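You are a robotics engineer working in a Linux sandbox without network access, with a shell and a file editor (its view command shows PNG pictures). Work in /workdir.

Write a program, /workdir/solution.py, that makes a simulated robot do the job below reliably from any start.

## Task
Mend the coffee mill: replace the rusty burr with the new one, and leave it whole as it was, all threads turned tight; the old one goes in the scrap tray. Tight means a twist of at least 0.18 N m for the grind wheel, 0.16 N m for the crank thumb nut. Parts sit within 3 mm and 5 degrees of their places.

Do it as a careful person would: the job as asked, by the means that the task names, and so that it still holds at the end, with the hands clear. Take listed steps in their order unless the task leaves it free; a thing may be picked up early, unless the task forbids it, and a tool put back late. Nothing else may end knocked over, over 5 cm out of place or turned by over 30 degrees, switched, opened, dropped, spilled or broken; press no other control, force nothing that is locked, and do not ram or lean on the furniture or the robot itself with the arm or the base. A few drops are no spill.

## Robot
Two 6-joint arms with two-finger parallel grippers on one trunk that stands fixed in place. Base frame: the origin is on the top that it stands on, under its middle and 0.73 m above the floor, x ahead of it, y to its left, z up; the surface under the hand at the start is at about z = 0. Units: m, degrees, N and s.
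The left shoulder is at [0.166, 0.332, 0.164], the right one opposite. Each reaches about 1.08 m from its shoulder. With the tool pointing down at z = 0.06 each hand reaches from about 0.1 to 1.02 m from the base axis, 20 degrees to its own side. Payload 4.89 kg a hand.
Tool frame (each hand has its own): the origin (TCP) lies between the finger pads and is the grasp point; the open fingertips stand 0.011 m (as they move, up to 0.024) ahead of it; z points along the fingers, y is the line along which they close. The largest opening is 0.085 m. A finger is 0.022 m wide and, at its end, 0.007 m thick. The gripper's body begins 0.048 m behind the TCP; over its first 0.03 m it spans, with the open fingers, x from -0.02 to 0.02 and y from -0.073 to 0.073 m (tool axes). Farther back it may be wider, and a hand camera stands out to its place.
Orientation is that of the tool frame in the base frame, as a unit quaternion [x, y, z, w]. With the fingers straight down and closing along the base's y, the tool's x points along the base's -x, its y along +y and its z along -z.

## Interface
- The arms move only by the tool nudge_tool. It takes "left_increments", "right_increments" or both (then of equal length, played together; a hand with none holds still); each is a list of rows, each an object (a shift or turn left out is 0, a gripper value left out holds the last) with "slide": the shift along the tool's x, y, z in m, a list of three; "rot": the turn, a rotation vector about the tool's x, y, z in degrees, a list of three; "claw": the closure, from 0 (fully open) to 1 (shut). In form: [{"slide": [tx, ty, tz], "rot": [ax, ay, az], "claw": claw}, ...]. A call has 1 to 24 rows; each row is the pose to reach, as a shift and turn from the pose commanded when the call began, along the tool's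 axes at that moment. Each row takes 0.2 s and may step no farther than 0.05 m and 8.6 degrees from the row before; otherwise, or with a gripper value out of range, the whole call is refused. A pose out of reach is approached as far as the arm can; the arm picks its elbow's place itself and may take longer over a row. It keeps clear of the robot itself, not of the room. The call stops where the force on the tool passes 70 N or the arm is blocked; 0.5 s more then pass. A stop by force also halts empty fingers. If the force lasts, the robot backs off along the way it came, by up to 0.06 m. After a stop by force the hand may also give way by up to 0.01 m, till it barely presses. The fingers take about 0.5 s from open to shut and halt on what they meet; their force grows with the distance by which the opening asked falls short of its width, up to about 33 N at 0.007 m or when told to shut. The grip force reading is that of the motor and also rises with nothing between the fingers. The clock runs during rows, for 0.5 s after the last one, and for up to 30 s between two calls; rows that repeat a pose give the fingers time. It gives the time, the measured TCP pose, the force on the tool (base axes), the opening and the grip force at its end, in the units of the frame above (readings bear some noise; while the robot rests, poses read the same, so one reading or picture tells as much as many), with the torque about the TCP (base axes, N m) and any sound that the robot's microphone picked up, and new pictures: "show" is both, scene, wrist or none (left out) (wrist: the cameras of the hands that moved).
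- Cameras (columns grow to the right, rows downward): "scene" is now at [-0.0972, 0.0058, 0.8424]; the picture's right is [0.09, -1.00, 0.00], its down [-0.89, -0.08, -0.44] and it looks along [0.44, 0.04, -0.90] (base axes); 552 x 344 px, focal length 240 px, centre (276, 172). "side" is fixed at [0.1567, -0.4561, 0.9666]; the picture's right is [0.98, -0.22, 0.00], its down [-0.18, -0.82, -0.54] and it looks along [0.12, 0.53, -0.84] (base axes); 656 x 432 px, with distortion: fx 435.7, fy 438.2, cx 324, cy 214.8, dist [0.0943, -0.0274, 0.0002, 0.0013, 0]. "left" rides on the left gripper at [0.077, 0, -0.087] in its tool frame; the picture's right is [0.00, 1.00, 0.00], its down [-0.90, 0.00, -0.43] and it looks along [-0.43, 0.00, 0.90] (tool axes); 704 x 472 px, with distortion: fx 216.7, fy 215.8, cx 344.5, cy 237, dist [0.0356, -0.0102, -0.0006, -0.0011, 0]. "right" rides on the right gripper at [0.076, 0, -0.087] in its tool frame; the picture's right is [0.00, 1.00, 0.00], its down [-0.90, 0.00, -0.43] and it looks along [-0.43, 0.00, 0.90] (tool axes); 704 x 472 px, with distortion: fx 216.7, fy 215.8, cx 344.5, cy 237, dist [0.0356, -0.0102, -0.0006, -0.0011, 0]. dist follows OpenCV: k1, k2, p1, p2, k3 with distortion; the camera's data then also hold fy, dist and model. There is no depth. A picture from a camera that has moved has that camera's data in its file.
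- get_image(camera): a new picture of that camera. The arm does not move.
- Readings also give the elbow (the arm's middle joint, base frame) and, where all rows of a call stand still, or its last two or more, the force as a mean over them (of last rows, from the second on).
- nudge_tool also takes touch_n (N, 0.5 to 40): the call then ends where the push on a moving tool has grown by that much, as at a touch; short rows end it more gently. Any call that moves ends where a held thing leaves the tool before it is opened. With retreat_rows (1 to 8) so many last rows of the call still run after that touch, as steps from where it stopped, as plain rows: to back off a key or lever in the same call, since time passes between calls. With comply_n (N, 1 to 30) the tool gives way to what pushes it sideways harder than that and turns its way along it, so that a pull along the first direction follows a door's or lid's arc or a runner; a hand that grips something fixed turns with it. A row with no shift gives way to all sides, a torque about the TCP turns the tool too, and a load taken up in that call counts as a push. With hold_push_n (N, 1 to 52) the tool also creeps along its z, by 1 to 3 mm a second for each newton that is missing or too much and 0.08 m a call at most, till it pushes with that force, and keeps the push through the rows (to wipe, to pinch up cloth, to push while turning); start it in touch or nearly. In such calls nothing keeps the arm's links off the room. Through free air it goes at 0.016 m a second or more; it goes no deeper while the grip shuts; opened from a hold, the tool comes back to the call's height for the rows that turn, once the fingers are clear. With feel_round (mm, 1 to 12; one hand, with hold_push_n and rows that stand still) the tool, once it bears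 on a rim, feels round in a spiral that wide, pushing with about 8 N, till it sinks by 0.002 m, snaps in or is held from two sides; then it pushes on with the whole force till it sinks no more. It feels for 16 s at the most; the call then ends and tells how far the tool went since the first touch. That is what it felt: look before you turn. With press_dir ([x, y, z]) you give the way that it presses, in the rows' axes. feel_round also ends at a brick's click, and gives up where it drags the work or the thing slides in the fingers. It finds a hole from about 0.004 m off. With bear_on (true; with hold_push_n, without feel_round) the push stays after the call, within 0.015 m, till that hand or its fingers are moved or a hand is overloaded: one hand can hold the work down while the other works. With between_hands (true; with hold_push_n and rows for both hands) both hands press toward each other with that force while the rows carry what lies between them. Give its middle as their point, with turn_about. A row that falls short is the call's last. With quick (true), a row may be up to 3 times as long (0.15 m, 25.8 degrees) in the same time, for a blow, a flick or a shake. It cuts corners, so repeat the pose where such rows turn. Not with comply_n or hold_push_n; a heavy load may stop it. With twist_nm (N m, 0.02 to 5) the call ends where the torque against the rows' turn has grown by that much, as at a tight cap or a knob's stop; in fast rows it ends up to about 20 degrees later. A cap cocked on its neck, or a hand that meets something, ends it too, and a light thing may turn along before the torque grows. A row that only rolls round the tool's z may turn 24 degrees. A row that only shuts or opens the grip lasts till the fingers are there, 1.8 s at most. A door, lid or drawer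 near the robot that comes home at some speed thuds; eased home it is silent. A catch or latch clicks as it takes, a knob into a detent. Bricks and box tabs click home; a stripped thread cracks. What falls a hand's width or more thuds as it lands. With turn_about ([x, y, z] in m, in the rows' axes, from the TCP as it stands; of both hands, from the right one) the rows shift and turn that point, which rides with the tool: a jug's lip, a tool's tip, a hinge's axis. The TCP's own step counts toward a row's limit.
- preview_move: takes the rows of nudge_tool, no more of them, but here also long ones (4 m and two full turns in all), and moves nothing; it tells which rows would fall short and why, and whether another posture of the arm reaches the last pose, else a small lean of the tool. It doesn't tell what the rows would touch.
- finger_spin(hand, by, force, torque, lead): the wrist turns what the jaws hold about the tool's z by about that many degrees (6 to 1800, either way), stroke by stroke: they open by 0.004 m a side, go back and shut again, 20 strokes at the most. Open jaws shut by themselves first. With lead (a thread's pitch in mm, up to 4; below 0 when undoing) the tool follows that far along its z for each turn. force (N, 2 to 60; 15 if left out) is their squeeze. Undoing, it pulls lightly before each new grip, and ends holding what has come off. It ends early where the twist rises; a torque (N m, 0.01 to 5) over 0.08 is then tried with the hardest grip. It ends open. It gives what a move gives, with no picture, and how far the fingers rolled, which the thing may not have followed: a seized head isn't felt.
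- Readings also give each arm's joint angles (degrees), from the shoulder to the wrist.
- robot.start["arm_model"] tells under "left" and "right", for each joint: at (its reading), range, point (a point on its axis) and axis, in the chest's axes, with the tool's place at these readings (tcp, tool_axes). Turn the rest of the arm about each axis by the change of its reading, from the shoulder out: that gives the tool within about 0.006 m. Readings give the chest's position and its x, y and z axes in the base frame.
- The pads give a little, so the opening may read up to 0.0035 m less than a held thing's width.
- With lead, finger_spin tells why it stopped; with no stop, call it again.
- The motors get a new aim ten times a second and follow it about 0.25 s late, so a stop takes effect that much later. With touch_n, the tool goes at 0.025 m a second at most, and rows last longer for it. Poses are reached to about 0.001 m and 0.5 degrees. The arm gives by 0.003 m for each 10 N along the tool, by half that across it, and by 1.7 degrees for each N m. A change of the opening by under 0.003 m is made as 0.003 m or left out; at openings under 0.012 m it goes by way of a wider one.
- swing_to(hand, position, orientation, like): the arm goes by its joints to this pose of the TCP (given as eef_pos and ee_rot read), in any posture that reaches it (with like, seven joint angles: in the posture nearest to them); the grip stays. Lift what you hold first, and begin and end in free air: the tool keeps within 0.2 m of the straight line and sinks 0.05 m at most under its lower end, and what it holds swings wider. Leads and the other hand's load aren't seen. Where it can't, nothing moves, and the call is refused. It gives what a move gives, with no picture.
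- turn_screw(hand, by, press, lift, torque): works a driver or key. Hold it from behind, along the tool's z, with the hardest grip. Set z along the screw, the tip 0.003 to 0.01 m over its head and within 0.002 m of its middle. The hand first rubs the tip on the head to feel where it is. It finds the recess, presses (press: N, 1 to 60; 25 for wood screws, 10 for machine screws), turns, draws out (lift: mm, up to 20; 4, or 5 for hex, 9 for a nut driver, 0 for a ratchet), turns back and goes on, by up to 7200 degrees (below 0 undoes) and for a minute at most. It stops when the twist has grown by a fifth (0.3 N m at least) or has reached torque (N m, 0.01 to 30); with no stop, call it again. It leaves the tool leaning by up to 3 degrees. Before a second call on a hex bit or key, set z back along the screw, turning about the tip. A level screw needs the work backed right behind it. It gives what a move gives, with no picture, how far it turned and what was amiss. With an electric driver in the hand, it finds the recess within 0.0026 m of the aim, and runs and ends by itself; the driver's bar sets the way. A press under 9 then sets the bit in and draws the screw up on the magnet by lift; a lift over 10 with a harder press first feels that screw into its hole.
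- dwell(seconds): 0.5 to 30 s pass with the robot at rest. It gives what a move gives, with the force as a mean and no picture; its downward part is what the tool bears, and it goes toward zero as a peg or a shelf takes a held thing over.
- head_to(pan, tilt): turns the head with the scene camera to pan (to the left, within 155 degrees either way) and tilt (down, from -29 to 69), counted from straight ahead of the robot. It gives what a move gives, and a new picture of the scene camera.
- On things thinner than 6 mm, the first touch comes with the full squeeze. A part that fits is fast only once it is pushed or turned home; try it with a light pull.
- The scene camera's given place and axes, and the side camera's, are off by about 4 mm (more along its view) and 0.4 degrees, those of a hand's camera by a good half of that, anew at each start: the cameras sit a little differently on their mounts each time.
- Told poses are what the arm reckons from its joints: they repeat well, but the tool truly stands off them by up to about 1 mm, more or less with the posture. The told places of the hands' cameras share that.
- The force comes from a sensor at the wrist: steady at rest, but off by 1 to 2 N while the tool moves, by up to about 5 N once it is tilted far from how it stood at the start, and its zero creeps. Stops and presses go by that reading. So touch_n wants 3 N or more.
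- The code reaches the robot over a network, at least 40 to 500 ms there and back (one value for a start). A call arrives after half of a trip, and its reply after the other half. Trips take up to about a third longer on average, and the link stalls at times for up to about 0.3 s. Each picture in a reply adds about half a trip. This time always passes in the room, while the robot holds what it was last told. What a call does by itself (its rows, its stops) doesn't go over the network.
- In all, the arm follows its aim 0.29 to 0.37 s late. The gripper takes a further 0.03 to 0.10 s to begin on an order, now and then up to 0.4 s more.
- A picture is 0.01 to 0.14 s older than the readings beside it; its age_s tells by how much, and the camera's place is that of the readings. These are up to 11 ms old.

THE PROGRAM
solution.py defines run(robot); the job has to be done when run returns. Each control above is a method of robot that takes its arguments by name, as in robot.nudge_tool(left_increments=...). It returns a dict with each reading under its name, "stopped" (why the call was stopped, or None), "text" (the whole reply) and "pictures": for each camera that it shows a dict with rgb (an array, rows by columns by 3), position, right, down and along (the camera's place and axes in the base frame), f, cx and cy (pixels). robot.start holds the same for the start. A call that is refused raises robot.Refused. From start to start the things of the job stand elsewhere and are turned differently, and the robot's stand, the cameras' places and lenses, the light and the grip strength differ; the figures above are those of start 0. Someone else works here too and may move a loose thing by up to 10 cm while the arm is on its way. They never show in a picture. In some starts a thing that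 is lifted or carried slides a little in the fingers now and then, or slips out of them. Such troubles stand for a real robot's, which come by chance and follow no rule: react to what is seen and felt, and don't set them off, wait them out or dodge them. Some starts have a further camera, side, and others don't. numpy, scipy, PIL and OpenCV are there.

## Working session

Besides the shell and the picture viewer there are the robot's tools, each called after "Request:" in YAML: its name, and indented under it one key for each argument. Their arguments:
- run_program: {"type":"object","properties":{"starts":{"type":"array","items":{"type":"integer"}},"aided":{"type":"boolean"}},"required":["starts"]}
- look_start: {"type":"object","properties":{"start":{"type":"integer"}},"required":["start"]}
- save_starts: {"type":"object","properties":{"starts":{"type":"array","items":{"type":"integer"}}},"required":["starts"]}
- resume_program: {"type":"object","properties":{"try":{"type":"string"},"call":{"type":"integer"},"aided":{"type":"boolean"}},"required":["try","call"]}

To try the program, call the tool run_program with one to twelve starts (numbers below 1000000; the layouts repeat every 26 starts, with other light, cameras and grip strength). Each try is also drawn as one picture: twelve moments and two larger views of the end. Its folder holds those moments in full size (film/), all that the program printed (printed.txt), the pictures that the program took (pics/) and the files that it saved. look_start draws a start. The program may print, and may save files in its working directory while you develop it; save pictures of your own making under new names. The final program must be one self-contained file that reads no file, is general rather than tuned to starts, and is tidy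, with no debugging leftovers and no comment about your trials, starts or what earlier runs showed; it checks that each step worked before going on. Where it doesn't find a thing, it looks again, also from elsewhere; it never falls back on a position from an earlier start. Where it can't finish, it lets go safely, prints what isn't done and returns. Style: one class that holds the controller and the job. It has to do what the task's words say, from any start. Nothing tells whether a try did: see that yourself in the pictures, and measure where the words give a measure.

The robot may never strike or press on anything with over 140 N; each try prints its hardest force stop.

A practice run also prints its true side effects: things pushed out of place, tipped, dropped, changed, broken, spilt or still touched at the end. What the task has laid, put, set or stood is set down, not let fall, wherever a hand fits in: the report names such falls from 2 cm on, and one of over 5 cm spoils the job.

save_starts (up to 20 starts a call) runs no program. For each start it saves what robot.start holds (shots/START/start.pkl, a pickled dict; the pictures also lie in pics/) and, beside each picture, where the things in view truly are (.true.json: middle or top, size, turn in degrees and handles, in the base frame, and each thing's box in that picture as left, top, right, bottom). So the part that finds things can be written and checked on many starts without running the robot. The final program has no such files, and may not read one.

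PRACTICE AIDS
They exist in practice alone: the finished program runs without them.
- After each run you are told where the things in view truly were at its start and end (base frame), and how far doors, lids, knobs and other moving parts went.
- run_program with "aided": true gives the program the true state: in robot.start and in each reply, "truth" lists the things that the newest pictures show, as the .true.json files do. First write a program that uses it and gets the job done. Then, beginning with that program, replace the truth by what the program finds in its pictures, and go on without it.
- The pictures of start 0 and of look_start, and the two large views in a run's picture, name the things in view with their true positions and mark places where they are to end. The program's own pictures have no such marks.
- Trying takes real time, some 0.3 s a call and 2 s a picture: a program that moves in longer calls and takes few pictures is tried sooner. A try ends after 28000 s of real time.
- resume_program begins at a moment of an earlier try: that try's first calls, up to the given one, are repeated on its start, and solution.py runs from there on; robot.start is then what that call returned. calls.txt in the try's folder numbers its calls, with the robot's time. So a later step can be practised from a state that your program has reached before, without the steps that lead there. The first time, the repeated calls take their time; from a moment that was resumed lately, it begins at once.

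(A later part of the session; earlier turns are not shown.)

```bash
cd /workdir; ls; ls runs | tail -20; wc -l dev/v3/*.py; sed -n 1,420p dev/v3/sol.py
```

```text
__pycache__
dev
dump.py
pics
runs
shots
solution.py
start0
025_start130
026_start130
026_start131
027_start130
027_start132
028_start133
028_start134
028_start135
028_start136
028_start137
028_start139
028_start140
028_start141
029_start135
029_start141
030_start135
031_start132
031_start135
031_start137
031_start141
  150 dev/v3/aid.py
   25 dev/v3/drop.py
 1299 dev/v3/sol.py
   47 dev/v3/x1.py
 1521 total
"""Replaces the rusty burr of a hand coffee mill with the new one."""
import itertools
import math
from collections import namedtuple

import cv2
import numpy as np
from scipy.optimize import least_squares
from scipy.spatial.transform import Rotation

# A pose of the tool is an array: x, y, z, yaw, lean (of the closing line), tilt (about the closing line).
# A part's Place has its origin in the middle of its underside, and its z along the hole for the shaft.
Place = namedtuple('Place', 'origin axes')
View = namedtuple('View', 'rgb tones origin axes lens')
Mesh = namedtuple('Mesh', 'ends normals sharp points middle size')
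# The grip for work on the shaft. level: of the fingertips above the underside, ahead: of the TCP.
Grip = namedtuple('Grip', 'width level ahead tilt')
# A way to take a part: the tool's pose, the width, and whether it is the grip for work on the shaft.
Grasp = namedtuple('Grasp', 'pose width proper')
# A part in the hand, with its place in the tool's axes.
Load = namedtuple('Load', 'name width proper place')
# seat: height of the underside in the mill. period: turn that leaves it alike. pitch: of its thread.
# rim: height and radius of a circle that shows from above. rests: lean and tilt at which it can lie.
# pinches: point, closing lines and width for taking it as it lies.
# solids: origin, axis and profile (radius, height; in mm) of the round bodies that make it up.
Part = namedtuple('Part', 'seat period pitch colour rim grip rests pinches solids')

UP = np.array([0.0, 0.0, 1.0])
DOWN = np.diag([-1.0, 1.0, -1.0])
ENDS = np.array([UP, -UP])
ACROSS = np.array([[math.cos(turn), math.sin(turn), 0] for turn in np.radians(np.arange(0, 360, 15))])
BURR = Part(0.103, 0, 0, 'steel', (0.031, 0.0104), Grip(0.0208, 0.0270, 0.0180, 30), [(0, 0), (0, 111)],
            [((0, 0, 0.027), ACROSS, 0.0208), ((0, 0, 0.015), ENDS, 0.031)],
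            [((0, 0, 0), 2, [(5.5, 0), (21, 0), (21, 2), (17, 11), (10.4, 22), (10.4, 31), (5.5, 31)])])
PARTS = {
    'thumb nut': Part(
        0.193, 0, 0.001, 'brass', (0.009, 0.0120), Grip(0.0235, 0.0020, 0.0243, 0), [(0, 0), (0, 90), (0, 180)],
        [((0, 0, 0.006), ACROSS, 0.0235), ((0, 0, 0.0085), ENDS, 0.017)],
        [((0, 0, 0), 2, [(4, 0), (11.7, 0), (11.7, 6), (11.7, 12.5), (6.3, 16.3), (0.1, 17)])]),
    'crank': Part(
        0.181, 360, 0, 'grey', (0.012, 0.0105), Grip(0.0204, 0.0022, 0.0243, 0), [(0, 0), (75, 0), (-75, 0), (0, 161)],
        [((0.095, 0, 0.032), ACROSS, 0.026), ((0.055, 0, 0.0065), np.roll(ACROSS, 1, 1), 0.0076)],
        [((0, 0, 0), 2, [(4.4, 0), (10.3, 0), (10.3, 12), (4.4, 12)]),
         ((0, 0, 6.5), 0, [(3.8, x) for x in range(12, 101, 11)]),
         ((95, 0, 0), 2, [(6, 10), (9, 20), (13, 30), (12.7, 35), (11, 40), (7.5, 44), (3, 45.5)])]),
    'collar': Part(
        0.172, 90, 0, 'grey', (0.009, 0.0114), Grip(0.0232, 0.0018, 0.0243, 0), [(0, 0), (0, 90)],
        [((0, 0, 0.0045), ACROSS, 0.0232), ((0, 0, 0.0045), ENDS, 0.009)],
        [((0, 0, 0), 2, [(4.4, 0), (11.4, 0), (11.4, 4.5), (11.4, 9), (4.4, 9)])]),
    'wheel': Part(
        0.163, 0, 0.0015, 'yellow', (0.009, 0.0171), Grip(0.0332, 0.0020, 0.0234, 0), [(0, 0), (0, 90), (0, 180)],
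        [((0, 0, 0.0045), ACROSS, 0.0332), ((0, 0, 0.0045), ENDS, 0.009)],
        [((0, 0, 0), 2, [(6.3, 0), (17, 0), (17, 4.5), (17, 9), (5.4, 9)])]),
    'hopper': Part(
        0.103, 180, 0, 'copper', (0.053, 0.0493), Grip(0.0220, 0.0470, 0.0243, 0), [(0, 0), (0, 62), (0, 130), (0, 177)],
        [((0, 0, 0.006), ACROSS, 0.058)],
        [((0, 0, 0), 2, [(24, 0), (28.5, 0), (29.5, 12), (38, 23), (45, 36), (48, 47), (49.3, 53), (47, 53)]),
         ((0, 0, 0), 2, [(11, 60), (4.5, 60)])]),
    'new burr': BURR,
    'rusty burr': BURR._replace(colour='copper'),
}
STACK = ('hopper', 'wheel', 'collar', 'crank', 'thumb nut')
THREAD_TURNS = 6
TIGHT = 0.3
BODY_TOP, BODY_HALF, SHOULDER, SHAFT_TOP, MILL_TOP = 0.100, 0.065, 0.191, 0.204, 0.226
HOPPER_RIM, PLATE_RIM = (0.156, 0.0470), (0.105, 0.0376)
# Height, inner and outer radius at which the bar of a mounted part shows.
BARS = {'crank': (0.190, 0.052, 0.068), 'hopper': (0.161, 0.024, 0.040)}
TRAY_FLOOR, TRAY_TOP = 0.004, 0.030

# The room: beyond NEAR, whatever is not table counts as TALL. The hands stay short of FAR,
# and the elbow out of a zone (x, y, radius, top) behind the right shoulder.
NEAR, TALL, FAR = 0.45, 0.27, 0.73
KEEP_OUT = (-0.35, -0.74, 0.28, 0.47)

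# Limits of the logarithms of green, red over green and green over blue, counted from the table's wood.
COLOURS = {
    'wood': ((-1.2, -0.12, -0.11), (9, 0.12, 0.25)),
    'grey': ((-9, -0.30, -0.48), (9, 0.06, -0.11)),
    'steel': ((-9, -0.60, -0.75), (9, 0.15, 0.15)),
    'brass': ((-9, -0.05, 0.28), (9, 0.33, 9)),
    'yellow': ((-1.9, -0.35, -0.50), (9, 0.33, 9)),
    'copper': ((-9, 0.30, -0.08), (9, 9, 9)),
    'red': ((-1.8, 0.22, -0.6), (9, 9, -0.08)),
    'blue': ((-1.8, -9, -9), (9, -0.27, -0.50)),
}

FULL_OPENING, FINGER_HALF = 0.0853, 0.011
SHOULDER_HEIGHT, UPPER_ARM, FOREARM = 0.164, 0.425, 0.392
WRIST_OFFSET, WRIST_LINK, WRIST_BEHIND, WRIST_LIMIT = 0.133, 0.100, 0.242, 166
TILTS = np.arange(-35, 66, 5)
CAMERA = np.array([0.077, 0.0, -0.087])
FINGER_ROW = 258
SIDE = {'right': 1, 'left': -1}
CELL = 0.005
ROUND = np.arange(0, 360, 4.0)


# -------------------------------------------------------------------- geometry

def frame(yaw, lean=0.0, tilt=0.0):
    return Rotation.from_euler('ZXY', [yaw, lean, tilt], degrees=True).as_matrix()


def pose_at(xy, z, yaw, tilt=0.0):
    return np.r_[xy, z, yaw, 0.0, tilt]


def tool_axes(pose):
    return frame(*pose[3:]) @ DOWN


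def shifted(pose, shift):
    return pose + np.r_[shift, 0, 0, 0]


def standing(xy, z, yaw=0.0):
    return Place(np.r_[xy, z], frame(yaw))


def placed(points, place):
    return place.origin + points @ place.axes.T


def is_upright(place):
    return place.axes[2, 2] > 0.999


def along(degrees):
    return np.stack([np.cos(np.radians(degrees)), np.sin(np.radians(degrees))], -1)


def bearing(vector):
    return math.degrees(math.atan2(vector[1], vector[0]))


def wrap(degrees, period=360):
    return (degrees + period / 2) % period - period / 2


def distance(a, b):
    return np.linalg.norm(np.subtract(a, b), axis=-1)


def square_grid(centre, half, step):
    ticks = np.arange(-half, half + step / 2, step)
    return np.dstack(np.meshgrid(ticks, ticks, indexing='ij')) + centre


def polar_grid(centre, radii, angles=ROUND):
    return centre + np.asarray(radii)[None, :, None] * along(angles)[:, None, :]


def gaps(points, columns):
    """Distance of each point from the nearest of the upright columns (x, y, radius, top)."""
    beside = distance(points[:, None, :2], columns[:, :2]) - columns[:, 2]
    above = points[:, None, 2] - columns[:, 3]
    return np.where(np.minimum(beside, above) > 0, np.hypot(beside, above), np.maximum(beside, above)).min(1)


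def fingertip(opening):
    """How far the fingertips stand ahead of the TCP."""
    return np.interp(opening, (0.022, 0.033, 0.06, FULL_OPENING), (0.0243, 0.0234, 0.0195, 0.011))


def finger_corners(opening):
    return np.array(list(itertools.product(
        (-FINGER_HALF, FINGER_HALF), (-opening / 2 - 0.007, opening / 2 + 0.007), [fingertip(opening)])))


def hand_balls(opening):
    """Balls (x, y, z in the tool's axes, radius) that cover the fingers, knuckles, body and camera."""
    half, tip = opening / 2, fingertip(opening)
    finger = [(x, half + 0.0035, tip - back, 0.0045) for x in (-0.007, 0.007) for back in (0.004, 0.016)]
    finger += [(0, half + 0.008, tip - 0.034, 0.013), (0, 0.7 * half + 0.022, tip - 0.058, 0.019), (0, 0.048, -0.066, 0.022)]
    body = [(0, 0, z, 0.043) for z in (-0.09, -0.13, -0.18)]
    return np.r_[finger, np.multiply(finger, (1, -1, 1, 1)), body, [(*CAMERA, 0.035)]]


def mesh(solids):
    """The edges of round bodies, each with its two ends, the normals of the faces beside it, and if it is sharp."""
    edges = []
    for origin, axis, profile in solids:
        def ring(radius, height, turn):
            return np.roll(np.c_[radius * along(np.arange(turn, turn + 360, 10)), np.full(36, height)], axis + 1, 1)
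        slopes = np.diff(profile, axis=0)[:, ::-1] * (1, -1)
        slopes = slopes / distance(slopes, 0)[:, None]
        for i, corner in enumerate(profile):
            below, above = slopes[max(i - 1, 0)], slopes[min(i, len(slopes) - 1)]
            sharp = below @ above < 0.88 or (abs(below[1]) > 0.999 and i in (0, len(slopes)))
            start = origin + ring(*corner, 0)
            edges.append([start, origin + ring(*corner, 10), ring(*below, 5), ring(*above, 5), np.full((36, 3), sharp)])
            if i < len(slopes):
                edges.append([start, origin + ring(*profile[i + 1], 0), ring(*above, -5), ring(*above, 5), 0 * start])
    edges = np.concatenate(edges, 1)
    ends = edges[:2] / 1000
    low, high = ends[0].min(0), ends[0].max(0)
    return Mesh(ends, edges[2:4], edges[4, :, 0] > 0, ends[0, ::5], (low + high) / 2, (high - low).max() / 2)


MESHES = {name: mesh(part.solids) for name, part in PARTS.items()}


def centre_of(name, place):
    return placed(MESHES[name].middle, place)[:2]


def floor_of(name, place):
    return placed(MESHES[name].ends[0], place)[:, 2].min()


def resting(name, xy, floor, axes):
    """The place with these axes at which the part's middle is over the point and it touches the floor."""
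    turned = Place(np.zeros(3), axes)
    return Place(np.r_[xy - centre_of(name, turned), floor - floor_of(name, turned)], axes)


def upright_grasp(name, place, yaw):
    """The grasp for work on the shaft, of a part that stands at this place."""
    grip = PARTS[name].grip
    tips = pose_at(place.origin[:2], place.origin[2] + grip.level, yaw, grip.tilt)
    return Grasp(shifted(tips, -grip.ahead * tool_axes(tips)[:, 2]), grip.width, True)


def pinch_grasps(name, place):
    """Ways to take a part as it lies, with the fingers clear of the floor and of its wider portions.

    Each comes with a cost, which mostly tells how far from upright the hand could set it down."""
    surface = placed(np.linspace(*MESHES[name].ends, 4, endpoint=False).reshape(-1, 3), place)
    floor = surface[:, 2].min()
    for rank, (point, lines, width) in enumerate(PARTS[name].pinches):
        point = placed(point + 0.003 * place.axes[2, 2] * UP, place)
        for line, tilt in itertools.product(lines @ place.axes.T, TILTS[::2]):
            if abs(line[2]) > 0.72:
                continue
            angles = bearing(line) - 90, math.degrees(math.asin(line[2])), tilt
            axes = frame(*angles) @ DOWN
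            local = (surface - point) @ axes
            wide = local[(abs(local[:, 1]) > width / 2 + 0.001) | (local[:, 2] < -0.055)]
            up = DOWN @ axes.T @ place.axes[:, 2]
            left = math.degrees(math.acos(min(1, (along(TILTS) @ (up[2], -up[0])).max())))
            for depth, aside in itertools.product((0.009, 0.005), (0, -0.004, 0.004, -0.008, 0.008)):
                position = point + axes @ (aside, 0, depth - fingertip(width))
                rubs = (abs(wide[:, 0] - aside) < FINGER_HALF + 0.001) & (wide[:, 2] < depth + 0.001)
                lowest = placed(finger_corners(width), Place(position, axes))[:, 2].min()
                if lowest > floor + 0.0008 and not rubs.any():
                    cost = left + 20 * rank + 0.5 * abs(angles[1]) + 0.15 * abs(tilt) + 500 * (abs(aside) - depth)
                    yield cost, Grasp(np.r_[position, angles], width, False)
                    break


# -------------------------------------------------------------------- pictures

def remounted(view, error):
    """The view with its camera shifted and turned in its own axes."""
    return view._replace(origin=view.origin + view.axes @ error[:3],
                         axes=view.axes @ Rotation.from_rotvec(error[3:6]).as_matrix())


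def pixels(view, xy, z):
    """Columns and rows of points at the height z."""
    points = np.concatenate([xy, np.broadcast_to(z, xy.shape[:-1])[..., None]], -1)
    local = (points - view.origin) @ view.axes
    x, y = np.moveaxis(np.clip(local[..., :2] / np.maximum(local[..., 2:], 1e-4), -3, 3), -1, 0)
    fx, fy, cx, cy, k1, k2, p1, p2, k3 = view.lens
    r2 = np.minimum(x * x + y * y, 4.5)
    gain = 1 + r2 * (k1 + r2 * (k2 + r2 * k3))
    column = cx + fx * (x * gain + 2 * p1 * x * y + p2 * (r2 + 2 * x * x))
    row = cy + fy * (y * gain + 2 * p2 * x * y + p1 * (r2 + 2 * y * y))
    return column.astype(np.float32), row.astype(np.float32)


def in_sight(view, xy, z):
    column, row = pixels(view, xy, z)
    return (column > 1) & (column < view.rgb.shape[1] - 2) & (row > 1) & (row < FINGER_ROW)


def sample(view, image, xy, z):
    return cv2.remap(image, *pixels(view, xy, z), cv2.INTER_CUBIC, borderMode=cv2.BORDER_REPLICATE)


def shows(view, colour, xy, z):
    """Which of the points have this colour in the picture."""
    tones, (low, high) = sample(view, view.tones, xy, z), COLOURS[colour]
    return ((tones > low) & (tones < high)).all(-1)


def edge_map(view, grid, z, faint):
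    """The edges on a level grid, as complex numbers with twice their direction and a size that nears 1."""
    patch = cv2.GaussianBlur(sample(view, view.tones, grid, z), (0, 0), 0.7) * [1, 2, 1.5]
    gx, gy = np.gradient(patch, axis=(0, 1))
    return ((gx + 1j * gy) ** 2).sum(2) / ((gx ** 2 + gy ** 2).sum(2) + faint ** 2)


def match(edges, pattern):
    return cv2.filter2D(edges.real, -1, pattern.real) + cv2.filter2D(edges.imag, -1, pattern.imag)


def find_rings(view, centre, half, z, radius):
    """Level circles of this height and radius near the centre, as (share of the rim seen, middle), best first."""
    step = max(min(radius / 16, 0.0015), 0.7 * (view.origin[2] - z) / view.lens[0])
    grid = square_grid(centre, half + radius + 3 * step, step)
    offsets = square_grid(0, math.ceil(radius / step) + 2, 1) @ [1, 1j]
    ring = np.exp(-((abs(offsets) - radius / step) / 0.9) ** 2)
    score = match(edge_map(view, grid, z, 0.04), ring / ring.sum() * np.exp(2j * np.angle(offsets)))
    peaks = (score == cv2.dilate(score, np.ones((9, 9)))) & (score > 0.3)
    peaks &= (distance(grid, centre) <= half) & in_sight(view, grid, z)
    return sorted(zip(score[peaks], grid[peaks]), key=lambda found: -found[0])


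def ring_score(view, centre, z, radius):
    return max((score for score, _ in find_rings(view, centre, 0.004, z, radius)), default=0.0)


def fit_circle(view, centre, z, radius, reach, dark_inside=False):
    """Middle, radius and edge points of the circle that lies within reach of the given one."""
    circle = np.r_[centre, radius]
    for span in (reach, max(0.0012, reach / 2)):
        radii = circle[2] + np.linspace(-span, span, 41)
        strip = sample(view, view.rgb, polar_grid(circle[:2], radii), z)
        slope = cv2.GaussianBlur(np.gradient(strip, axis=1), (7, 3), 0)
        strength = slope.sum(2) if dark_inside else np.linalg.norm(slope, axis=2)
        best = np.clip(strength.argmax(1), 1, 39)
        before, peak, after = (strength[np.arange(len(ROUND)), best + k] for k in (-1, 0, 1))
        fine = np.clip(0.5 * (before - after) / np.minimum(before - 2 * peak + after, -1e-6), -1, 1)
        points = circle[:2] + (radii[best] + fine * span / 20)[:, None] * along(ROUND)
        fit = least_squares(lambda c: distance(points, c[:2]) - c[2], circle,
                            loss='cauchy', f_scale=0.0002, x_scale=0.001)
        circle = fit.x
    return circle[:2], circle[2], points[abs(fit.fun) < 0.0005]


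def fit_mounting(views, outlines, z, guess):
    """The camera error (6 values) and circle (3 values) that bring the outlines of several views together."""
    rays = [(np.c_[points, np.full(len(points), z)] - view.origin) @ view.axes
            for view, points in zip((remounted(view, guess) for view in views), outlines)]

    def misfit(x):
        terms = [x[:3] / 0.0025, x[3:6] / 0.005]
        for view, local in zip((remounted(view, x) for view in views), rays):
            way = local @ view.axes.T
            points = view.origin[:2] + way[:, :2] * (z - view.origin[2]) / way[:, 2:]
            terms.append((distance(points, x[6:8]) - x[8]) / 0.0008)
        return np.concatenate(terms)
    return least_squares(misfit, guess, x_scale=0.001).x


def find_bar(view, centre, z, inner, outer):
    """Direction of a narrow grey bar that runs out from the centre, or None."""
    angles = np.arange(0, 360, 0.5)
    line = polar_grid(centre, np.linspace(inner, outer, 12), angles)
    middle, left, right = (sample(view, view.tones, line + k * along(angles + 90)[:, None], z) for k in (0, 0.01, -0.01))
    bar = (shows(view, 'grey', line, z) & (np.minimum(distance(middle, left), distance(middle, right)) > 0.22)).mean(1)
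    wide = np.mean([np.roll(bar, k) for k in range(-3, 4)], 0)
    if wide.max() < 0.7:
        return None
    offsets = wrap(angles - angles[wide.argmax()])
    return angles[wide.argmax()] + np.average(offsets, weights=bar * (abs(offsets) < 20))


def square_hole_yaw(view, centre, z):
    grid = square_grid(centre, 0.008, 0.0002)
    gx, gy = np.gradient(cv2.GaussianBlur(sample(view, view.rgb, grid, z).sum(2), (0, 0), 2))
    slopes = (gx + 1j * gy)[distance(grid, centre) < 0.0075]
    return np.angle((slopes ** 4 / (abs(slopes) ** 2 + 1e-6)).sum(), deg=True) / 4


def body_yaw(view, centre):
    """Direction of the edges of the mill's square top, from 0 to 90 degrees."""
    yaws = np.arange(0, 360, 0.25)
    spread = np.r_[np.linspace(-0.06, -0.02, 20), np.linspace(0.02, 0.06, 20)]
    lines = [sample(view, view.tones, polar_grid(centre, spread, yaws + 90)
                    + (BODY_HALF + 0.0008 * k) * along(yaws)[:, None], BODY_TOP) for k in range(-2, 3)]
    contrast = sum(abs(np.clip(outer - inner, -0.15, 0.15).mean(1)).sum(1)
                   for inner, outer in zip(lines, lines[2:]))
    return yaws[contrast.reshape(4, -1).sum(0).argmax()]


def find_tray(view, colour, centre, half, z):
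    """Outline of the largest patch of a tray's colour near the centre, or None."""
    grid = square_grid(centre, half, 0.002)
    mask = (shows(view, colour, grid, z) & in_sight(view, grid, z)).astype(np.uint8)
    mask = cv2.morphologyEx(mask, cv2.MORPH_OPEN, np.ones((3, 3)))
    count, labels, stats, _ = cv2.connectedComponentsWithStats(mask)
    areas = stats[1:, cv2.CC_STAT_AREA] * 0.002 ** 2
    areas[areas > 0.03] = 0
    if count < 2 or areas.max() < 0.004:
        return None
    return cv2.convexHull(grid[labels == 1 + areas.argmax()].astype(np.float32))[:, 0]


def middle_of(outline):
    return np.array(cv2.minAreaRect(outline)[0])


def find_mill(view, centre, half):
    """Rough middle of the mill near the centre and the rim by which it shows, or None."""
    for rim, colour, probe in ((HOPPER_RIM, 'copper', (0.030, 0.040)), (PLATE_RIM, 'grey', (0.025, 0.029))):
        for score, xy in find_rings(view, centre, half, *rim):
            if score > 0.62 and shows(view, colour, polar_grid(xy, probe), rim[0]).mean() > 0.45:
                return xy, rim
    return None


def topmost_part(view, centre, rim):
    """The uppermost part on the shaft, seen from straight above; None for the bare shaft."""
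    def share(colour, radii, z):
        return shows(view, colour, polar_grid(centre, radii), z).mean()

    def has_rim(name):
        part = PARTS[name]
        return ring_score(view, centre, part.seat + part.rim[0], part.rim[1]) > 0.55

    if rim == PLATE_RIM:
        if share('copper', (0.013, 0.016), 0.12) > 0.5:
            return 'rusty burr'
        return 'new burr' if has_rim('new burr') else None
    if find_bar(view, centre, *BARS['crank']) is not None:
        return 'thumb nut' if share('brass', (0.008, 0.010), 0.2) > 0.4 else 'crank'
    if np.median(sample(view, view.tones, polar_grid(centre, (0.0145, 0.016)), 0.172)[..., 0]) < -0.8:
```

```bash
cd /workdir; sed -n 420,860p dev/v3/sol.py
```

```text
    if np.median(sample(view, view.tones, polar_grid(centre, (0.0145, 0.016)), 0.172)[..., 0]) < -0.8:
        return 'hopper'
    return 'collar' if has_rim('collar') else 'wheel'


def floor_under(view, xy):
    """Height of what a small part lies on: a tray's floor or the table."""
    around = polar_grid(xy, (0.026, 0.030))
    return TRAY_FLOOR * any(shows(view, colour, around, 0).mean() > 0.4 for colour in ('blue', 'red'))


def contour(eye, name, place, z):
    """Both ends of the part's edges that show from the eye, cast on the level plane at z."""
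    shape = MESHES[name]
    facing = (shape.normals * ((eye - place.origin) @ place.axes - shape.ends.mean(0))).sum(-1) > 0
    rays = placed(shape.ends[:, np.where(shape.sharp, facing.any(0), facing[0] != facing[1])], place) - eye
    return eye[:2] + rays[..., :2] * (z - eye[2]) / rays[..., 2:]


def best_place(views, name, centre, half, floor, others, expected):
    """The resting place near the centre whose contours fit the views best, and the share of them that is seen.

    The part's middle keeps out of the other things' columns; an axis like the expected one wins a tie."""
    size = MESHES[name].size
    step, z = min(size / 20, 0.0015), floor + 0.7 * min(size, 0.03)
    reach = math.ceil(1.7 * size / step)
    grid = square_grid(centre, half + reach * step, step)
    maps = [(edge_map(view, grid, z, 0.06) * in_sight(view, grid, z)).astype(np.complex64) for view in views]
    allowed = distance(grid, centre) <= half
    for x, y, radius, _ in others[distance(others[:, :2], centre) < half + others[:, 2]]:
        allowed &= distance(grid, (x, y)) > radius
    found = []
    for lean, tilt in PARTS[name].rests:
        for yaw in np.arange(0, 360, 130 * step / size) if name == 'crank' or 0 < tilt < 170 else [0]:
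            place = resting(name, centre, floor, frame(yaw, lean, tilt))
            seen = length = 0
            for view, edges in zip(views, maps):
                ends = contour(view.origin, name, place, z)
                ways = (ends[1] - ends[0]) @ [1, 1j] / (2 * math.pi * size * len(views)) + 1e-9
                cells = np.clip(np.rint((ends.mean(0) - centre) / step).astype(int), -reach, reach) + reach
                pattern = np.zeros((2 * reach + 1,) * 2, np.complex64)
                np.add.at(pattern, tuple(cells.T), -ways ** 2 / abs(ways))
                seen, length = seen + allowed * match(edges, pattern), length + abs(ways).sum()
            found.append((seen.max() - 0.42 * length + 0.01 * place.axes[:, 2] @ expected, seen.max() / length,
                          grid.reshape(-1, 2)[seen.argmax()], place.axes))
    _, share, xy, axes = max(found, key=lambda fit: fit[0])
    return resting(name, xy, floor, axes), share


def colour_share(view, name, place):
    """How much of the part's inner area shows its colour."""
    shape = MESHES[name]
    points = placed(shape.points if name == 'crank' else (0.8 * shape.points + 0.2 * shape.middle), place)
    return shows(view, PARTS[name].colour, points[None, :, :2], points[None, :, 2]).mean()


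def refined(view, name, place):
    """The exact place of an upright part seen from close above."""
    (height, radius), xy, floor = PARTS[name].rim, place.origin[:2], place.origin[2]
    middle, found, points = fit_circle(view, xy, floor + height, radius, 0.002)
    if abs(found - radius) < 0.0005 + 0.03 * radius and len(points) > 0.5 * len(ROUND):
        xy = middle
    yaw = bearing(place.axes[:, 0])
    if name == 'collar':
        yaw = square_hole_yaw(view, xy, floor + height)
    if name == 'crank':
        yaw = find_bar(view, xy, floor + 0.009, 0.030, 0.055) or yaw
    if name == 'hopper':
        xy = fit_circle(view, xy, floor + 0.060, 0.011, 0.0015)[0]
        yaw = find_bar(view, xy, floor + 0.058, 0.024, 0.044) or yaw
    return standing(xy, floor, yaw)


class MillMender:
    """The right hand strips and rebuilds the mill; the left one takes the rusty burr to the scrap tray."""

    def __init__(self, robot):
        self.robot = robot
        self.state = robot.start
        chest = np.array(robot.start['chest position'])
        self.base = {hand: chest[:2] + robot.start['arm_model'][hand]['point'][0][:2] for hand in SIDE}
        self.aim = {hand: self.measured(hand) for hand in SIDE}
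        self.load = dict.fromkeys(SIDE)
        self.wood = {}
        self.mounting = {hand: np.zeros(6) for hand in SIDE}
        self.table = square_grid(np.array([0.4, 0.0]), 0.8, CELL)
        self.bare_room = self.table_room = None
        self.mill = self.mill_yaw = self.mill_view = None
        self.top = STACK[-1]
        self.hopper_turn = 0.0
        self.loose = {}
        self.lost = {}
        self.chance = np.random.default_rng(0)

    # ---------------------------------------------------------------- arms

    def measured(self, hand):
        return Place(np.array(self.state[hand + '_eef_pos']), Rotation.from_quat(self.state[hand + '_ee_rot']).as_matrix())

    def wrist(self, hand):
        return self.state[hand + '_joint angles'][6]

    def pose(self, hand):
        """The commanded pose; its yaw counts the wrist's turns."""
        yaw, lean, tilt = Rotation.from_matrix(self.aim[hand].axes @ DOWN).as_euler('ZXY', degrees=True)
        rough = SIDE[hand] * (self.state[hand + '_joint angles'][0] - self.wrist(hand))
        return np.r_[self.aim[hand].origin, rough + wrap(yaw - rough), lean, tilt]

    def heading(self, hand, xy):
        """The direction of the arm with its wrist over this point: the yaw in the middle of the wrist's range."""
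        reach = xy[:2] - self.base[hand]
        skew = math.degrees(math.asin(min(WRIST_OFFSET / np.linalg.norm(reach), 0.9)))
        return bearing(reach) - SIDE[hand] * skew

    def nearest_yaw(self, hand, xy, yaw, period=360):
        """Of the yaws that the period makes alike, the one nearest to the middle of the wrist's range."""
        middle = self.heading(hand, xy)
        return middle + wrap(yaw - middle, period)

    def outward(self, hand, xy):
        """The yaw that points away from the nearer of the two arms."""
        base = min(self.base.values(), key=lambda base: distance(base, xy))
        middle = self.heading(hand, xy)
        return middle + np.clip(wrap(bearing(xy - base) - middle), -140, 140)

    def yaws_around(self, hand, xy):
        """Yaws all round, beginning with the one that points away from the robot."""
        turns = sorted(range(-165, 181, 15), key=abs)
        return [self.nearest_yaw(hand, xy, self.outward(hand, xy) + turn) for turn in turns]

    def rows(self, hand, poses):
        """The poses as shifts and turns from the commanded one; the turns go on past half a turn."""
        start, axes = self.aim[hand]
        rows, last = [], np.zeros(3)
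        for pose in poses:
            turn = Rotation.from_matrix(axes.T @ tool_axes(pose)).as_rotvec(degrees=True)
            last = turn * (1 - 360 / np.linalg.norm(turn)) if distance(turn, last) > 180 else turn
            rows.append({'slide': ((pose[:3] - start) @ axes).tolist(), 'rot': last.tolist()})
        return rows

    def nudge(self, hand, rows, **options):
        """Plays the rows and keeps track of the commanded pose. Tells whether they ran through."""
        start, axes = self.aim[hand]
        way = axes @ rows[-1].get('slide', np.zeros(3))
        self.state = self.robot.nudge_tool(**{hand + '_increments': rows}, **options)
        if not self.state['stopped'] and 'out of reach' not in self.state['text']:
            turn = Rotation.from_rotvec(rows[-1].get('rot', np.zeros(3)), degrees=True)
            self.aim[hand] = Place(start + way, axes @ turn.as_matrix())
            return True
        position, axes = self.measured(hand)
        if "row's line" in self.state['text'] and way @ way > 1e-10:
            position = start + way * (way @ (position - start)) / (way @ way)
        self.aim[hand] = Place(position, axes)
        return False

    def move(self, hand, *goals, step=0.04, opening=None, **options):
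        """Moves through these poses in straight lines. Tells whether the hand got to the last."""
        poses = [self.pose(hand)]
        for goal in goals:
            change = goal - poses[-1]
            count = max(1, math.ceil(np.linalg.norm(change[:3]) / step), math.ceil(abs(change[3:]).sum() / 8.3))
            poses += list(np.linspace(poses[-1], goal, count + 1)[1:])
        for first in range(1, len(poses), 21):
            rows = self.rows(hand, poses[first:first + 21])
            if opening is not None:
                rows[0]['claw'] = 1 - opening / FULL_OPENING
            if not self.nudge(hand, rows, **options):
                return False
        return True

    def rise(self, hand, height, **options):
        return self.move(hand, shifted(self.pose(hand), height * UP), **options)

    def roll(self, hand, degrees, sink=0.0, rate=23.5, **options):
        """Turns the tool about its own axis; positive is clockwise from above."""
        count = max(1, math.ceil(abs(degrees) / rate))
        for first in range(0, count, 24):
            shares = np.arange(1, min(24, count - first) + 1) / count
            if not self.nudge(hand, [{'slide': [0, 0, sink * f], 'rot': [0, 0, degrees * f]} for f in shares], **options):
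                return False
        return True

    def jaws(self, hand, opening):
        self.nudge(hand, [{'claw': 1 - min(opening / FULL_OPENING, 1)}])

    def settle(self, hand):
        """In free air, draws the tracked pose toward the measured one, so that no error builds up."""
        (aimed, aimed_axes), (position, axes) = self.aim[hand], self.measured(hand)
        error = Rotation.from_matrix(aimed_axes.T @ axes).as_rotvec()
        self.aim[hand] = Place(aimed + 0.4 * (position - aimed), aimed_axes @ Rotation.from_rotvec(0.4 * error).as_matrix())

    def arc(self, hand, start, goal):
        """Poses from start to goal, with the wrist going round the arm's base."""
        ends = []
        for pose in (start, goal):
            reach = pose[:2] - WRIST_BEHIND * tool_axes(pose)[:2, 2] - self.base[hand]
            ends.append(np.r_[np.linalg.norm(reach), bearing(reach), pose[2:]])
        count = math.ceil(max(distance(start[:3], goal[:3]) / 0.034, abs(goal - start)[3:].sum() / 7.5, 1))
        poses = np.linspace(*ends, count + 1)
        for pose in poses:
            pose[:2] = self.base[hand] + pose[0] * along(pose[1]) + WRIST_BEHIND * tool_axes(pose)[:2, 2]
        return poses

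    def route(self, hand, goal, opening=0.06):
        """The crossing to above the goal, at the lowest height that is clear, else at the one that is most nearly so."""
        start, things, routes = self.pose(hand), self.obstacles(), []
        crossing = self.arc(hand, start, goal)
        for top in np.arange(0.08, 0.35, 0.02) if self.mill_yaw is not None else [0.32]:
            poses = crossing.copy()
            poses[:, 2] = np.linspace(max(start[2], top), max(goal[2], top), len(poses))
            lack = sum(np.clip(0.014 - self.clearance(hand, pose, things, opening), 0, 0.05) for pose in poses)
            routes.append((lack + 0.02 * top, poses))
            if not lack:
                break
        return min(routes, key=lambda route: route[0])[1]

    def travel(self, hand, goal, opening=None):
        """Goes up, across and down. Tells whether the hand got there."""
        poses = self.route(hand, goal, max(opening or 0, self.state[hand + '_width']))
        done = poses[0][2] < self.pose(hand)[2] + 0.002 or self.move(hand, poses[0])
        done = done and self.move(hand, *poses[1:], step=0.046, opening=opening)
        done = done and (poses[-1][2] < goal[2] + 0.0005 or self.move(hand, goal, step=0.022))
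        self.settle(hand)
        return done

    def rest_pose(self, hand, heading, reach, z):
        return pose_at(self.base[hand] + reach * along(heading) + WRIST_OFFSET * along(heading + SIDE[hand] * 90), z, heading)

    def swing_left(self, *headings):
        """Turns the raised left arm about its base."""
        if self.pose('left')[2] < 0.33:
            self.rise('left', 0.34 - self.pose('left')[2])
        for heading in headings:
            pose = self.rest_pose('left', heading, 0.40, 0.42)
            self.state = self.robot.swing_to(
                hand='left', position=pose[:3].tolist(), orientation=Rotation.from_matrix(tool_axes(pose)).as_quat().tolist(),
                like=[-heading, -5, 0, 85, 80, 90, 0])
            self.aim['left'] = self.measured('left')

    # ---------------------------------------------------------------- room to move

    def seat(self, name):
        return standing(self.mill, PARTS[name].seat, self.mill_yaw + self.hopper_turn * (name == 'hopper'))

    def mounted(self):
        """The parts on the shaft, from the lowest."""
        return ['new burr', *STACK[:STACK.index(self.top) + 1]] if self.top in STACK else [self.top] * bool(self.top)

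    def obstacles(self, skip=None):
        """Upright columns (x, y, radius, top) that cover the mill and the parts that no hand holds."""
        if self.mill_yaw is None:
            return np.array([KEEP_OUT])
        body = self.mill + square_grid(0, BODY_HALF - 0.007, 0.0116).reshape(-1, 2) @ frame(self.mill_yaw)[:2, :2].T
        columns = [KEEP_OUT, (*self.mill, 0.006, SHAFT_TOP), (*(self.mill + 0.078 * along(self.mill_yaw - 90)), 0.012, 0.04)]
        columns += [(*xy, 0.0085, BODY_TOP + 0.002) for xy in body]
        held = [load.name for load in self.load.values() if load]
        for name, place in [(name, self.seat(name)) for name in self.mounted()] + list(self.loose.items()):
            if name != skip and name not in held:
                columns += [(x, y, 0.003, z) for x, y, z in placed(MESHES[name].points, place)]
        return np.array(columns)

    def room_at(self, room, xy):
        cells = np.clip(np.rint((xy - self.table[0, 0]) / CELL).astype(int), 0, len(room) - 1)
        return room[cells[..., 0], cells[..., 1]]

    def arm_balls(self, hand, pose):
        """Balls (x, y, z, radius) that cover the arm from shoulder to wrist, or None if the pose is out of range."""
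        ahead = tool_axes(pose)[:, 2]
        wrist = pose[:3] - WRIST_BEHIND * ahead
        heading = self.heading(hand, wrist)
        left = np.r_[along(heading + 90), 0]
        link = np.cross(ahead, left)
        joint, offset = wrist - WRIST_LINK * link / np.linalg.norm(link), SIDE[hand] * WRIST_OFFSET * left
        shoulder = np.r_[self.base[hand], SHOULDER_HEIGHT]
        span = joint - offset - shoulder
        length = np.linalg.norm(span)
        if not 0.17 < length < 0.8 or distance(wrist[:2], self.base[hand]) < 0.26 or abs(pose[3] - heading) > WRIST_LIMIT + 8:
            return None
        part = (UPPER_ARM ** 2 - FOREARM ** 2 + length ** 2) / (2 * length)
        elbow = shoulder + (part * span + math.sqrt(UPPER_ARM ** 2 - part ** 2) * np.cross(span, left)) / length
        centres = np.r_[np.linspace(shoulder, elbow, 6) + offset, np.linspace(elbow, joint - offset, 7), [joint, wrist]]
        return np.c_[centres, np.full(len(centres), 0.057)]

    def clearance(self, hand, pose, things, opening):
        """The least gap between the arm, hand and load at this pose and the things round them."""
        arm = self.arm_balls(hand, pose)
        if arm is None:
            return -1.0
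        tool, balls = Place(pose[:3], tool_axes(pose)), hand_balls(opening)
        if self.load[hand]:
            points = placed(MESHES[self.load[hand].name].points[::3], self.load[hand].place)
            balls = np.r_[balls, np.c_[points, np.full(len(points), 0.003)]]
        balls = np.r_[np.c_[placed(balls[:, :3], tool), balls[:, 3]], arm[-3:]]
        x, under, radius = balls[:, 0], balls[:, 2] - balls[:, 3], balls[:, 3]
        tall = np.maximum(NEAR - x, self.room_at(self.table_room, balls[:, :2]) if self.mill is not None else 0) - radius
        balls = np.r_[balls, arm]
        return min((gaps(balls[:, :3], things) - balls[:, 3]).min(), under[radius > 0.015].min(),
                   np.maximum(tall, under - TALL).min(), (FAR - x - radius).min() + 0.02)

    def reaches(self, hand, pose):
        """Tells whether the arm can get to this pose without meeting the robot or the end of a joint."""
        poses = self.route(hand, pose)
        rows = self.rows(hand, [*poses[::math.ceil(len(poses) / 8)], poses[-1], pose])
        return 'fall short' not in self.robot.preview_move(**{hand + '_increments': rows})['text']

    def easiest(self, hand, poses, opening, skip=None):
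        """Of poses in order of liking, the number of the first in reach with ample room, else of the roomiest.

        None if the hand fits nowhere."""
        things, tight, refused = self.obstacles(skip), [], 0
        for number, pose in enumerate(poses):
            gap = self.clearance(hand, pose, things, opening)
            if gap > 0.001:
                gap = min(gap, self.clearance(hand, shifted(pose, max(0, 0.27 - pose[2]) * UP), things, opening) + 0.01)
            if gap > 0.008 and refused < 15:
                if self.reaches(hand, pose):
                    return number
                refused += 1
            elif gap > 0.001:
                tight.append((-min(gap, 0.008), number))
        return next((number for _, number in sorted(tight)[:15] if self.reaches(hand, poses[number])), None)

    def carried(self, hand, pose):
        """The place of the hand's load with the tool at this pose."""
        origin, axes = self.load[hand].place
        return Place(pose[:3] + tool_axes(pose) @ origin, tool_axes(pose) @ axes)

    def hovering(self, hand, xy, z, yaw, tilt):
        """The pose at which the load's middle is over the point, and nothing of it or the fingers under z."""
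        name, pose = self.load[hand].name, pose_at((0, 0), 0, yaw, tilt)
        place = self.carried(hand, pose)
        lowest = min(floor_of(name, place), (finger_corners(self.load[hand].width) @ tool_axes(pose)[2]).min())
        return shifted(pose, np.r_[xy - centre_of(name, place), z - lowest])

    def free_spot(self, hand):
        """A pose that holds the load as upright as can be, a little above a bare place on the table."""
        load = self.load[hand]
        size = MESHES[load.name].size + 0.015 * (not load.proper)
        tilt = max(TILTS, key=lambda tilt: self.carried(hand, pose_at((0, 0), 0, 0, tilt)).axes[2, 2] - 1e-5 * abs(tilt))
        spots = self.table[::2, ::2].reshape(-1, 2)
        bare, table = self.room_at(self.bare_room, spots), self.room_at(self.table_room, spots)
        spots, bare, table = (values[bare > size + 0.005] for values in (spots, bare, table))
        gap = np.minimum(bare - size - 0.015, table - 0.07 - size / 2)
        for x, y, radius, top in self.obstacles()[1:]:
            gap = np.minimum(gap, distance(spots, (x, y)) - radius - size - 0.01 - min(top, 0.06))
        reach = distance(spots, self.base[hand]) + 0.002 * max(tilt - 30, 0)
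        score = (np.minimum(gap, 0.03) + 0.15 * np.minimum(table, 0.17)
                 - 0.06 * distance(spots, self.mill) - 0.3 * np.maximum(0, abs(reach - 0.48) - 0.1))
        poses = []
        for spot in spots[np.argsort(-score)[:500]]:
            disc = polar_grid(spot, np.linspace(0, size + 0.01, 5))
            if (in_sight(self.mill_view, disc, 0) & ~shows(self.mill_view, 'wood', disc, 0)).mean() < 0.04:
                poses += [self.hovering(hand, spot, 0.002, self.heading(hand, spot) + turn, tilt)
                          for turn in ((0,) if load.proper else (0, -45, 45, -90, 90))]
        number = self.easiest(hand, poses, load.width + 0.015)
        if number is None:
            raise RuntimeError(f'there is no room for the {load.name} on the table')
        return shifted(poses[number], 0.018 * UP)

    # ---------------------------------------------------------------- looking

    def look(self, hand):
        picture = self.robot.get_image(camera=hand)['pictures'][hand]
        rgb = picture['rgb'].astype(np.float32)
        red, green, blue = cv2.split(np.log(cv2.GaussianBlur(rgb, (0, 0), 0.8) + 6))
        tones = cv2.merge([green, red - green, green - blue])
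        if hand not in self.wood:
            scene = tones[:FINGER_ROW]
            self.wood[hand] = np.median(scene[(scene[..., 0] > 3.5) & (scene[..., 2] > 0.15)], 0)
        axes = np.array([picture['right'], picture['down'], picture['along']]).T
        lens = (picture['f'], picture['fy'], picture['cx'], picture['cy'], *picture['dist'])
        view = View(rgb, tones - self.wood[hand], np.array(picture['position']), axes, lens)
        return remounted(view, self.mounting[hand])

    @staticmethod
    def view_pose(xy, z, yaw, tilt=0.0):
        """The pose with the TCP at the height z whose camera looks down on the point past the fingers."""
        pose = pose_at(xy + (0.0008 * tilt) * along(yaw), z, yaw, tilt)
        return shifted(pose, -(tool_axes(pose) @ CAMERA) * (1, 1, 0))

    def look_from(self, hand, pose):
        self.travel(hand, pose, opening=None if self.load[hand] else 0.06)
        return self.look(hand)

    def look_from_any(self, hand, poses):
        """The view from the first of the poses that has room, or None."""
        number = self.easiest(hand, poses, 0.06)
        return None if number is None else self.look_from(hand, poses[number])

    def look_down(self, hand, xy, z):
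        """Looks down on a point from whichever side has room, at this height or higher."""
        return self.look_from_any(hand, [self.view_pose(xy, z + extra, yaw, tilt) for extra in (0, 0.05, 0.1, 0.16)
                                         for yaw in self.yaws_around(hand, xy) for tilt in (0, 30)])

    def survey(self):
        """Finds the mill and the new burr's tray, and maps the table and where it is bare."""
        spots = [np.array(xy) for xy in ((0.42, -0.34), (0.38, 0.12), (0.24, -0.04))]
        views = [self.look_from('right', self.view_pose(xy, 0.40, 0.0)) for xy in spots]
        for view in reversed(views):
            found = find_mill(view, np.array([0.3, 0.0]), 0.4)
            if found:
                break
        else:
            raise RuntimeError('the mill is not seen standing on the table')
        bare = np.zeros(self.table.shape[:2], bool)
        table = distance(self.table, found[0]) < 0.11
        for view in views:
            seen = in_sight(view, self.table, 0)
            wood = (seen & shows(view, 'wood', self.table, 0)).astype(np.uint8)
            bare |= cv2.morphologyEx(wood, cv2.MORPH_OPEN, np.ones((5, 5))) > 0
            for colour in ('blue', 'red'):
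                tray = find_tray(view, colour, np.array([0.3, 0.0]), 0.6, 0.01)
                if tray is not None:
                    table |= distance(self.table, middle_of(tray)) < 0.1
                    if colour == 'blue':
                        self.loose['new burr'] = standing(middle_of(tray), TRAY_FLOOR)
        table = cv2.morphologyEx((bare | table).astype(np.uint8), cv2.MORPH_CLOSE, np.ones((9, 9)))
        self.bare_room, self.table_room = (CELL * cv2.distanceTransform(mask.astype(np.uint8), cv2.DIST_L2, 5)
                                           for mask in (bare, table))
        self.mill = found[0]

    def view_mill(self, hand):
        """Brings the camera straight above the mill. Returns the view and the rim by which the mill shows."""
        places = [(self.mill, 0.26), (self.mill, 0.36), (np.array([0.26, -0.1]), 0.4), (np.array([0.3, 0.1]), 0.4)]
        for _ in range(8):
            xy, z = places.pop(0)
            view = self.look_from(hand, self.view_pose(xy, z, self.outward(hand, xy)))
            found = find_mill(view, xy, 0.3 if z > 0.3 else 0.12)
            if found:
                self.mill = fit_circle(view, found[0], *found[1], 0.004, True)[0]
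                if z < 0.3 and distance(self.mill, xy) < 0.012:
                    return view, found[1]
                places.insert(0, (self.mill, 0.26))
            elif not places:
                break
        raise RuntimeError('the mill is lost from sight')

    def calibrate(self, hand):
        """Finds how the hand's camera truly sits, from views of the mill's rim from several sides."""
        for _ in range(3):
            view, (z, radius) = self.view_mill(hand)
```

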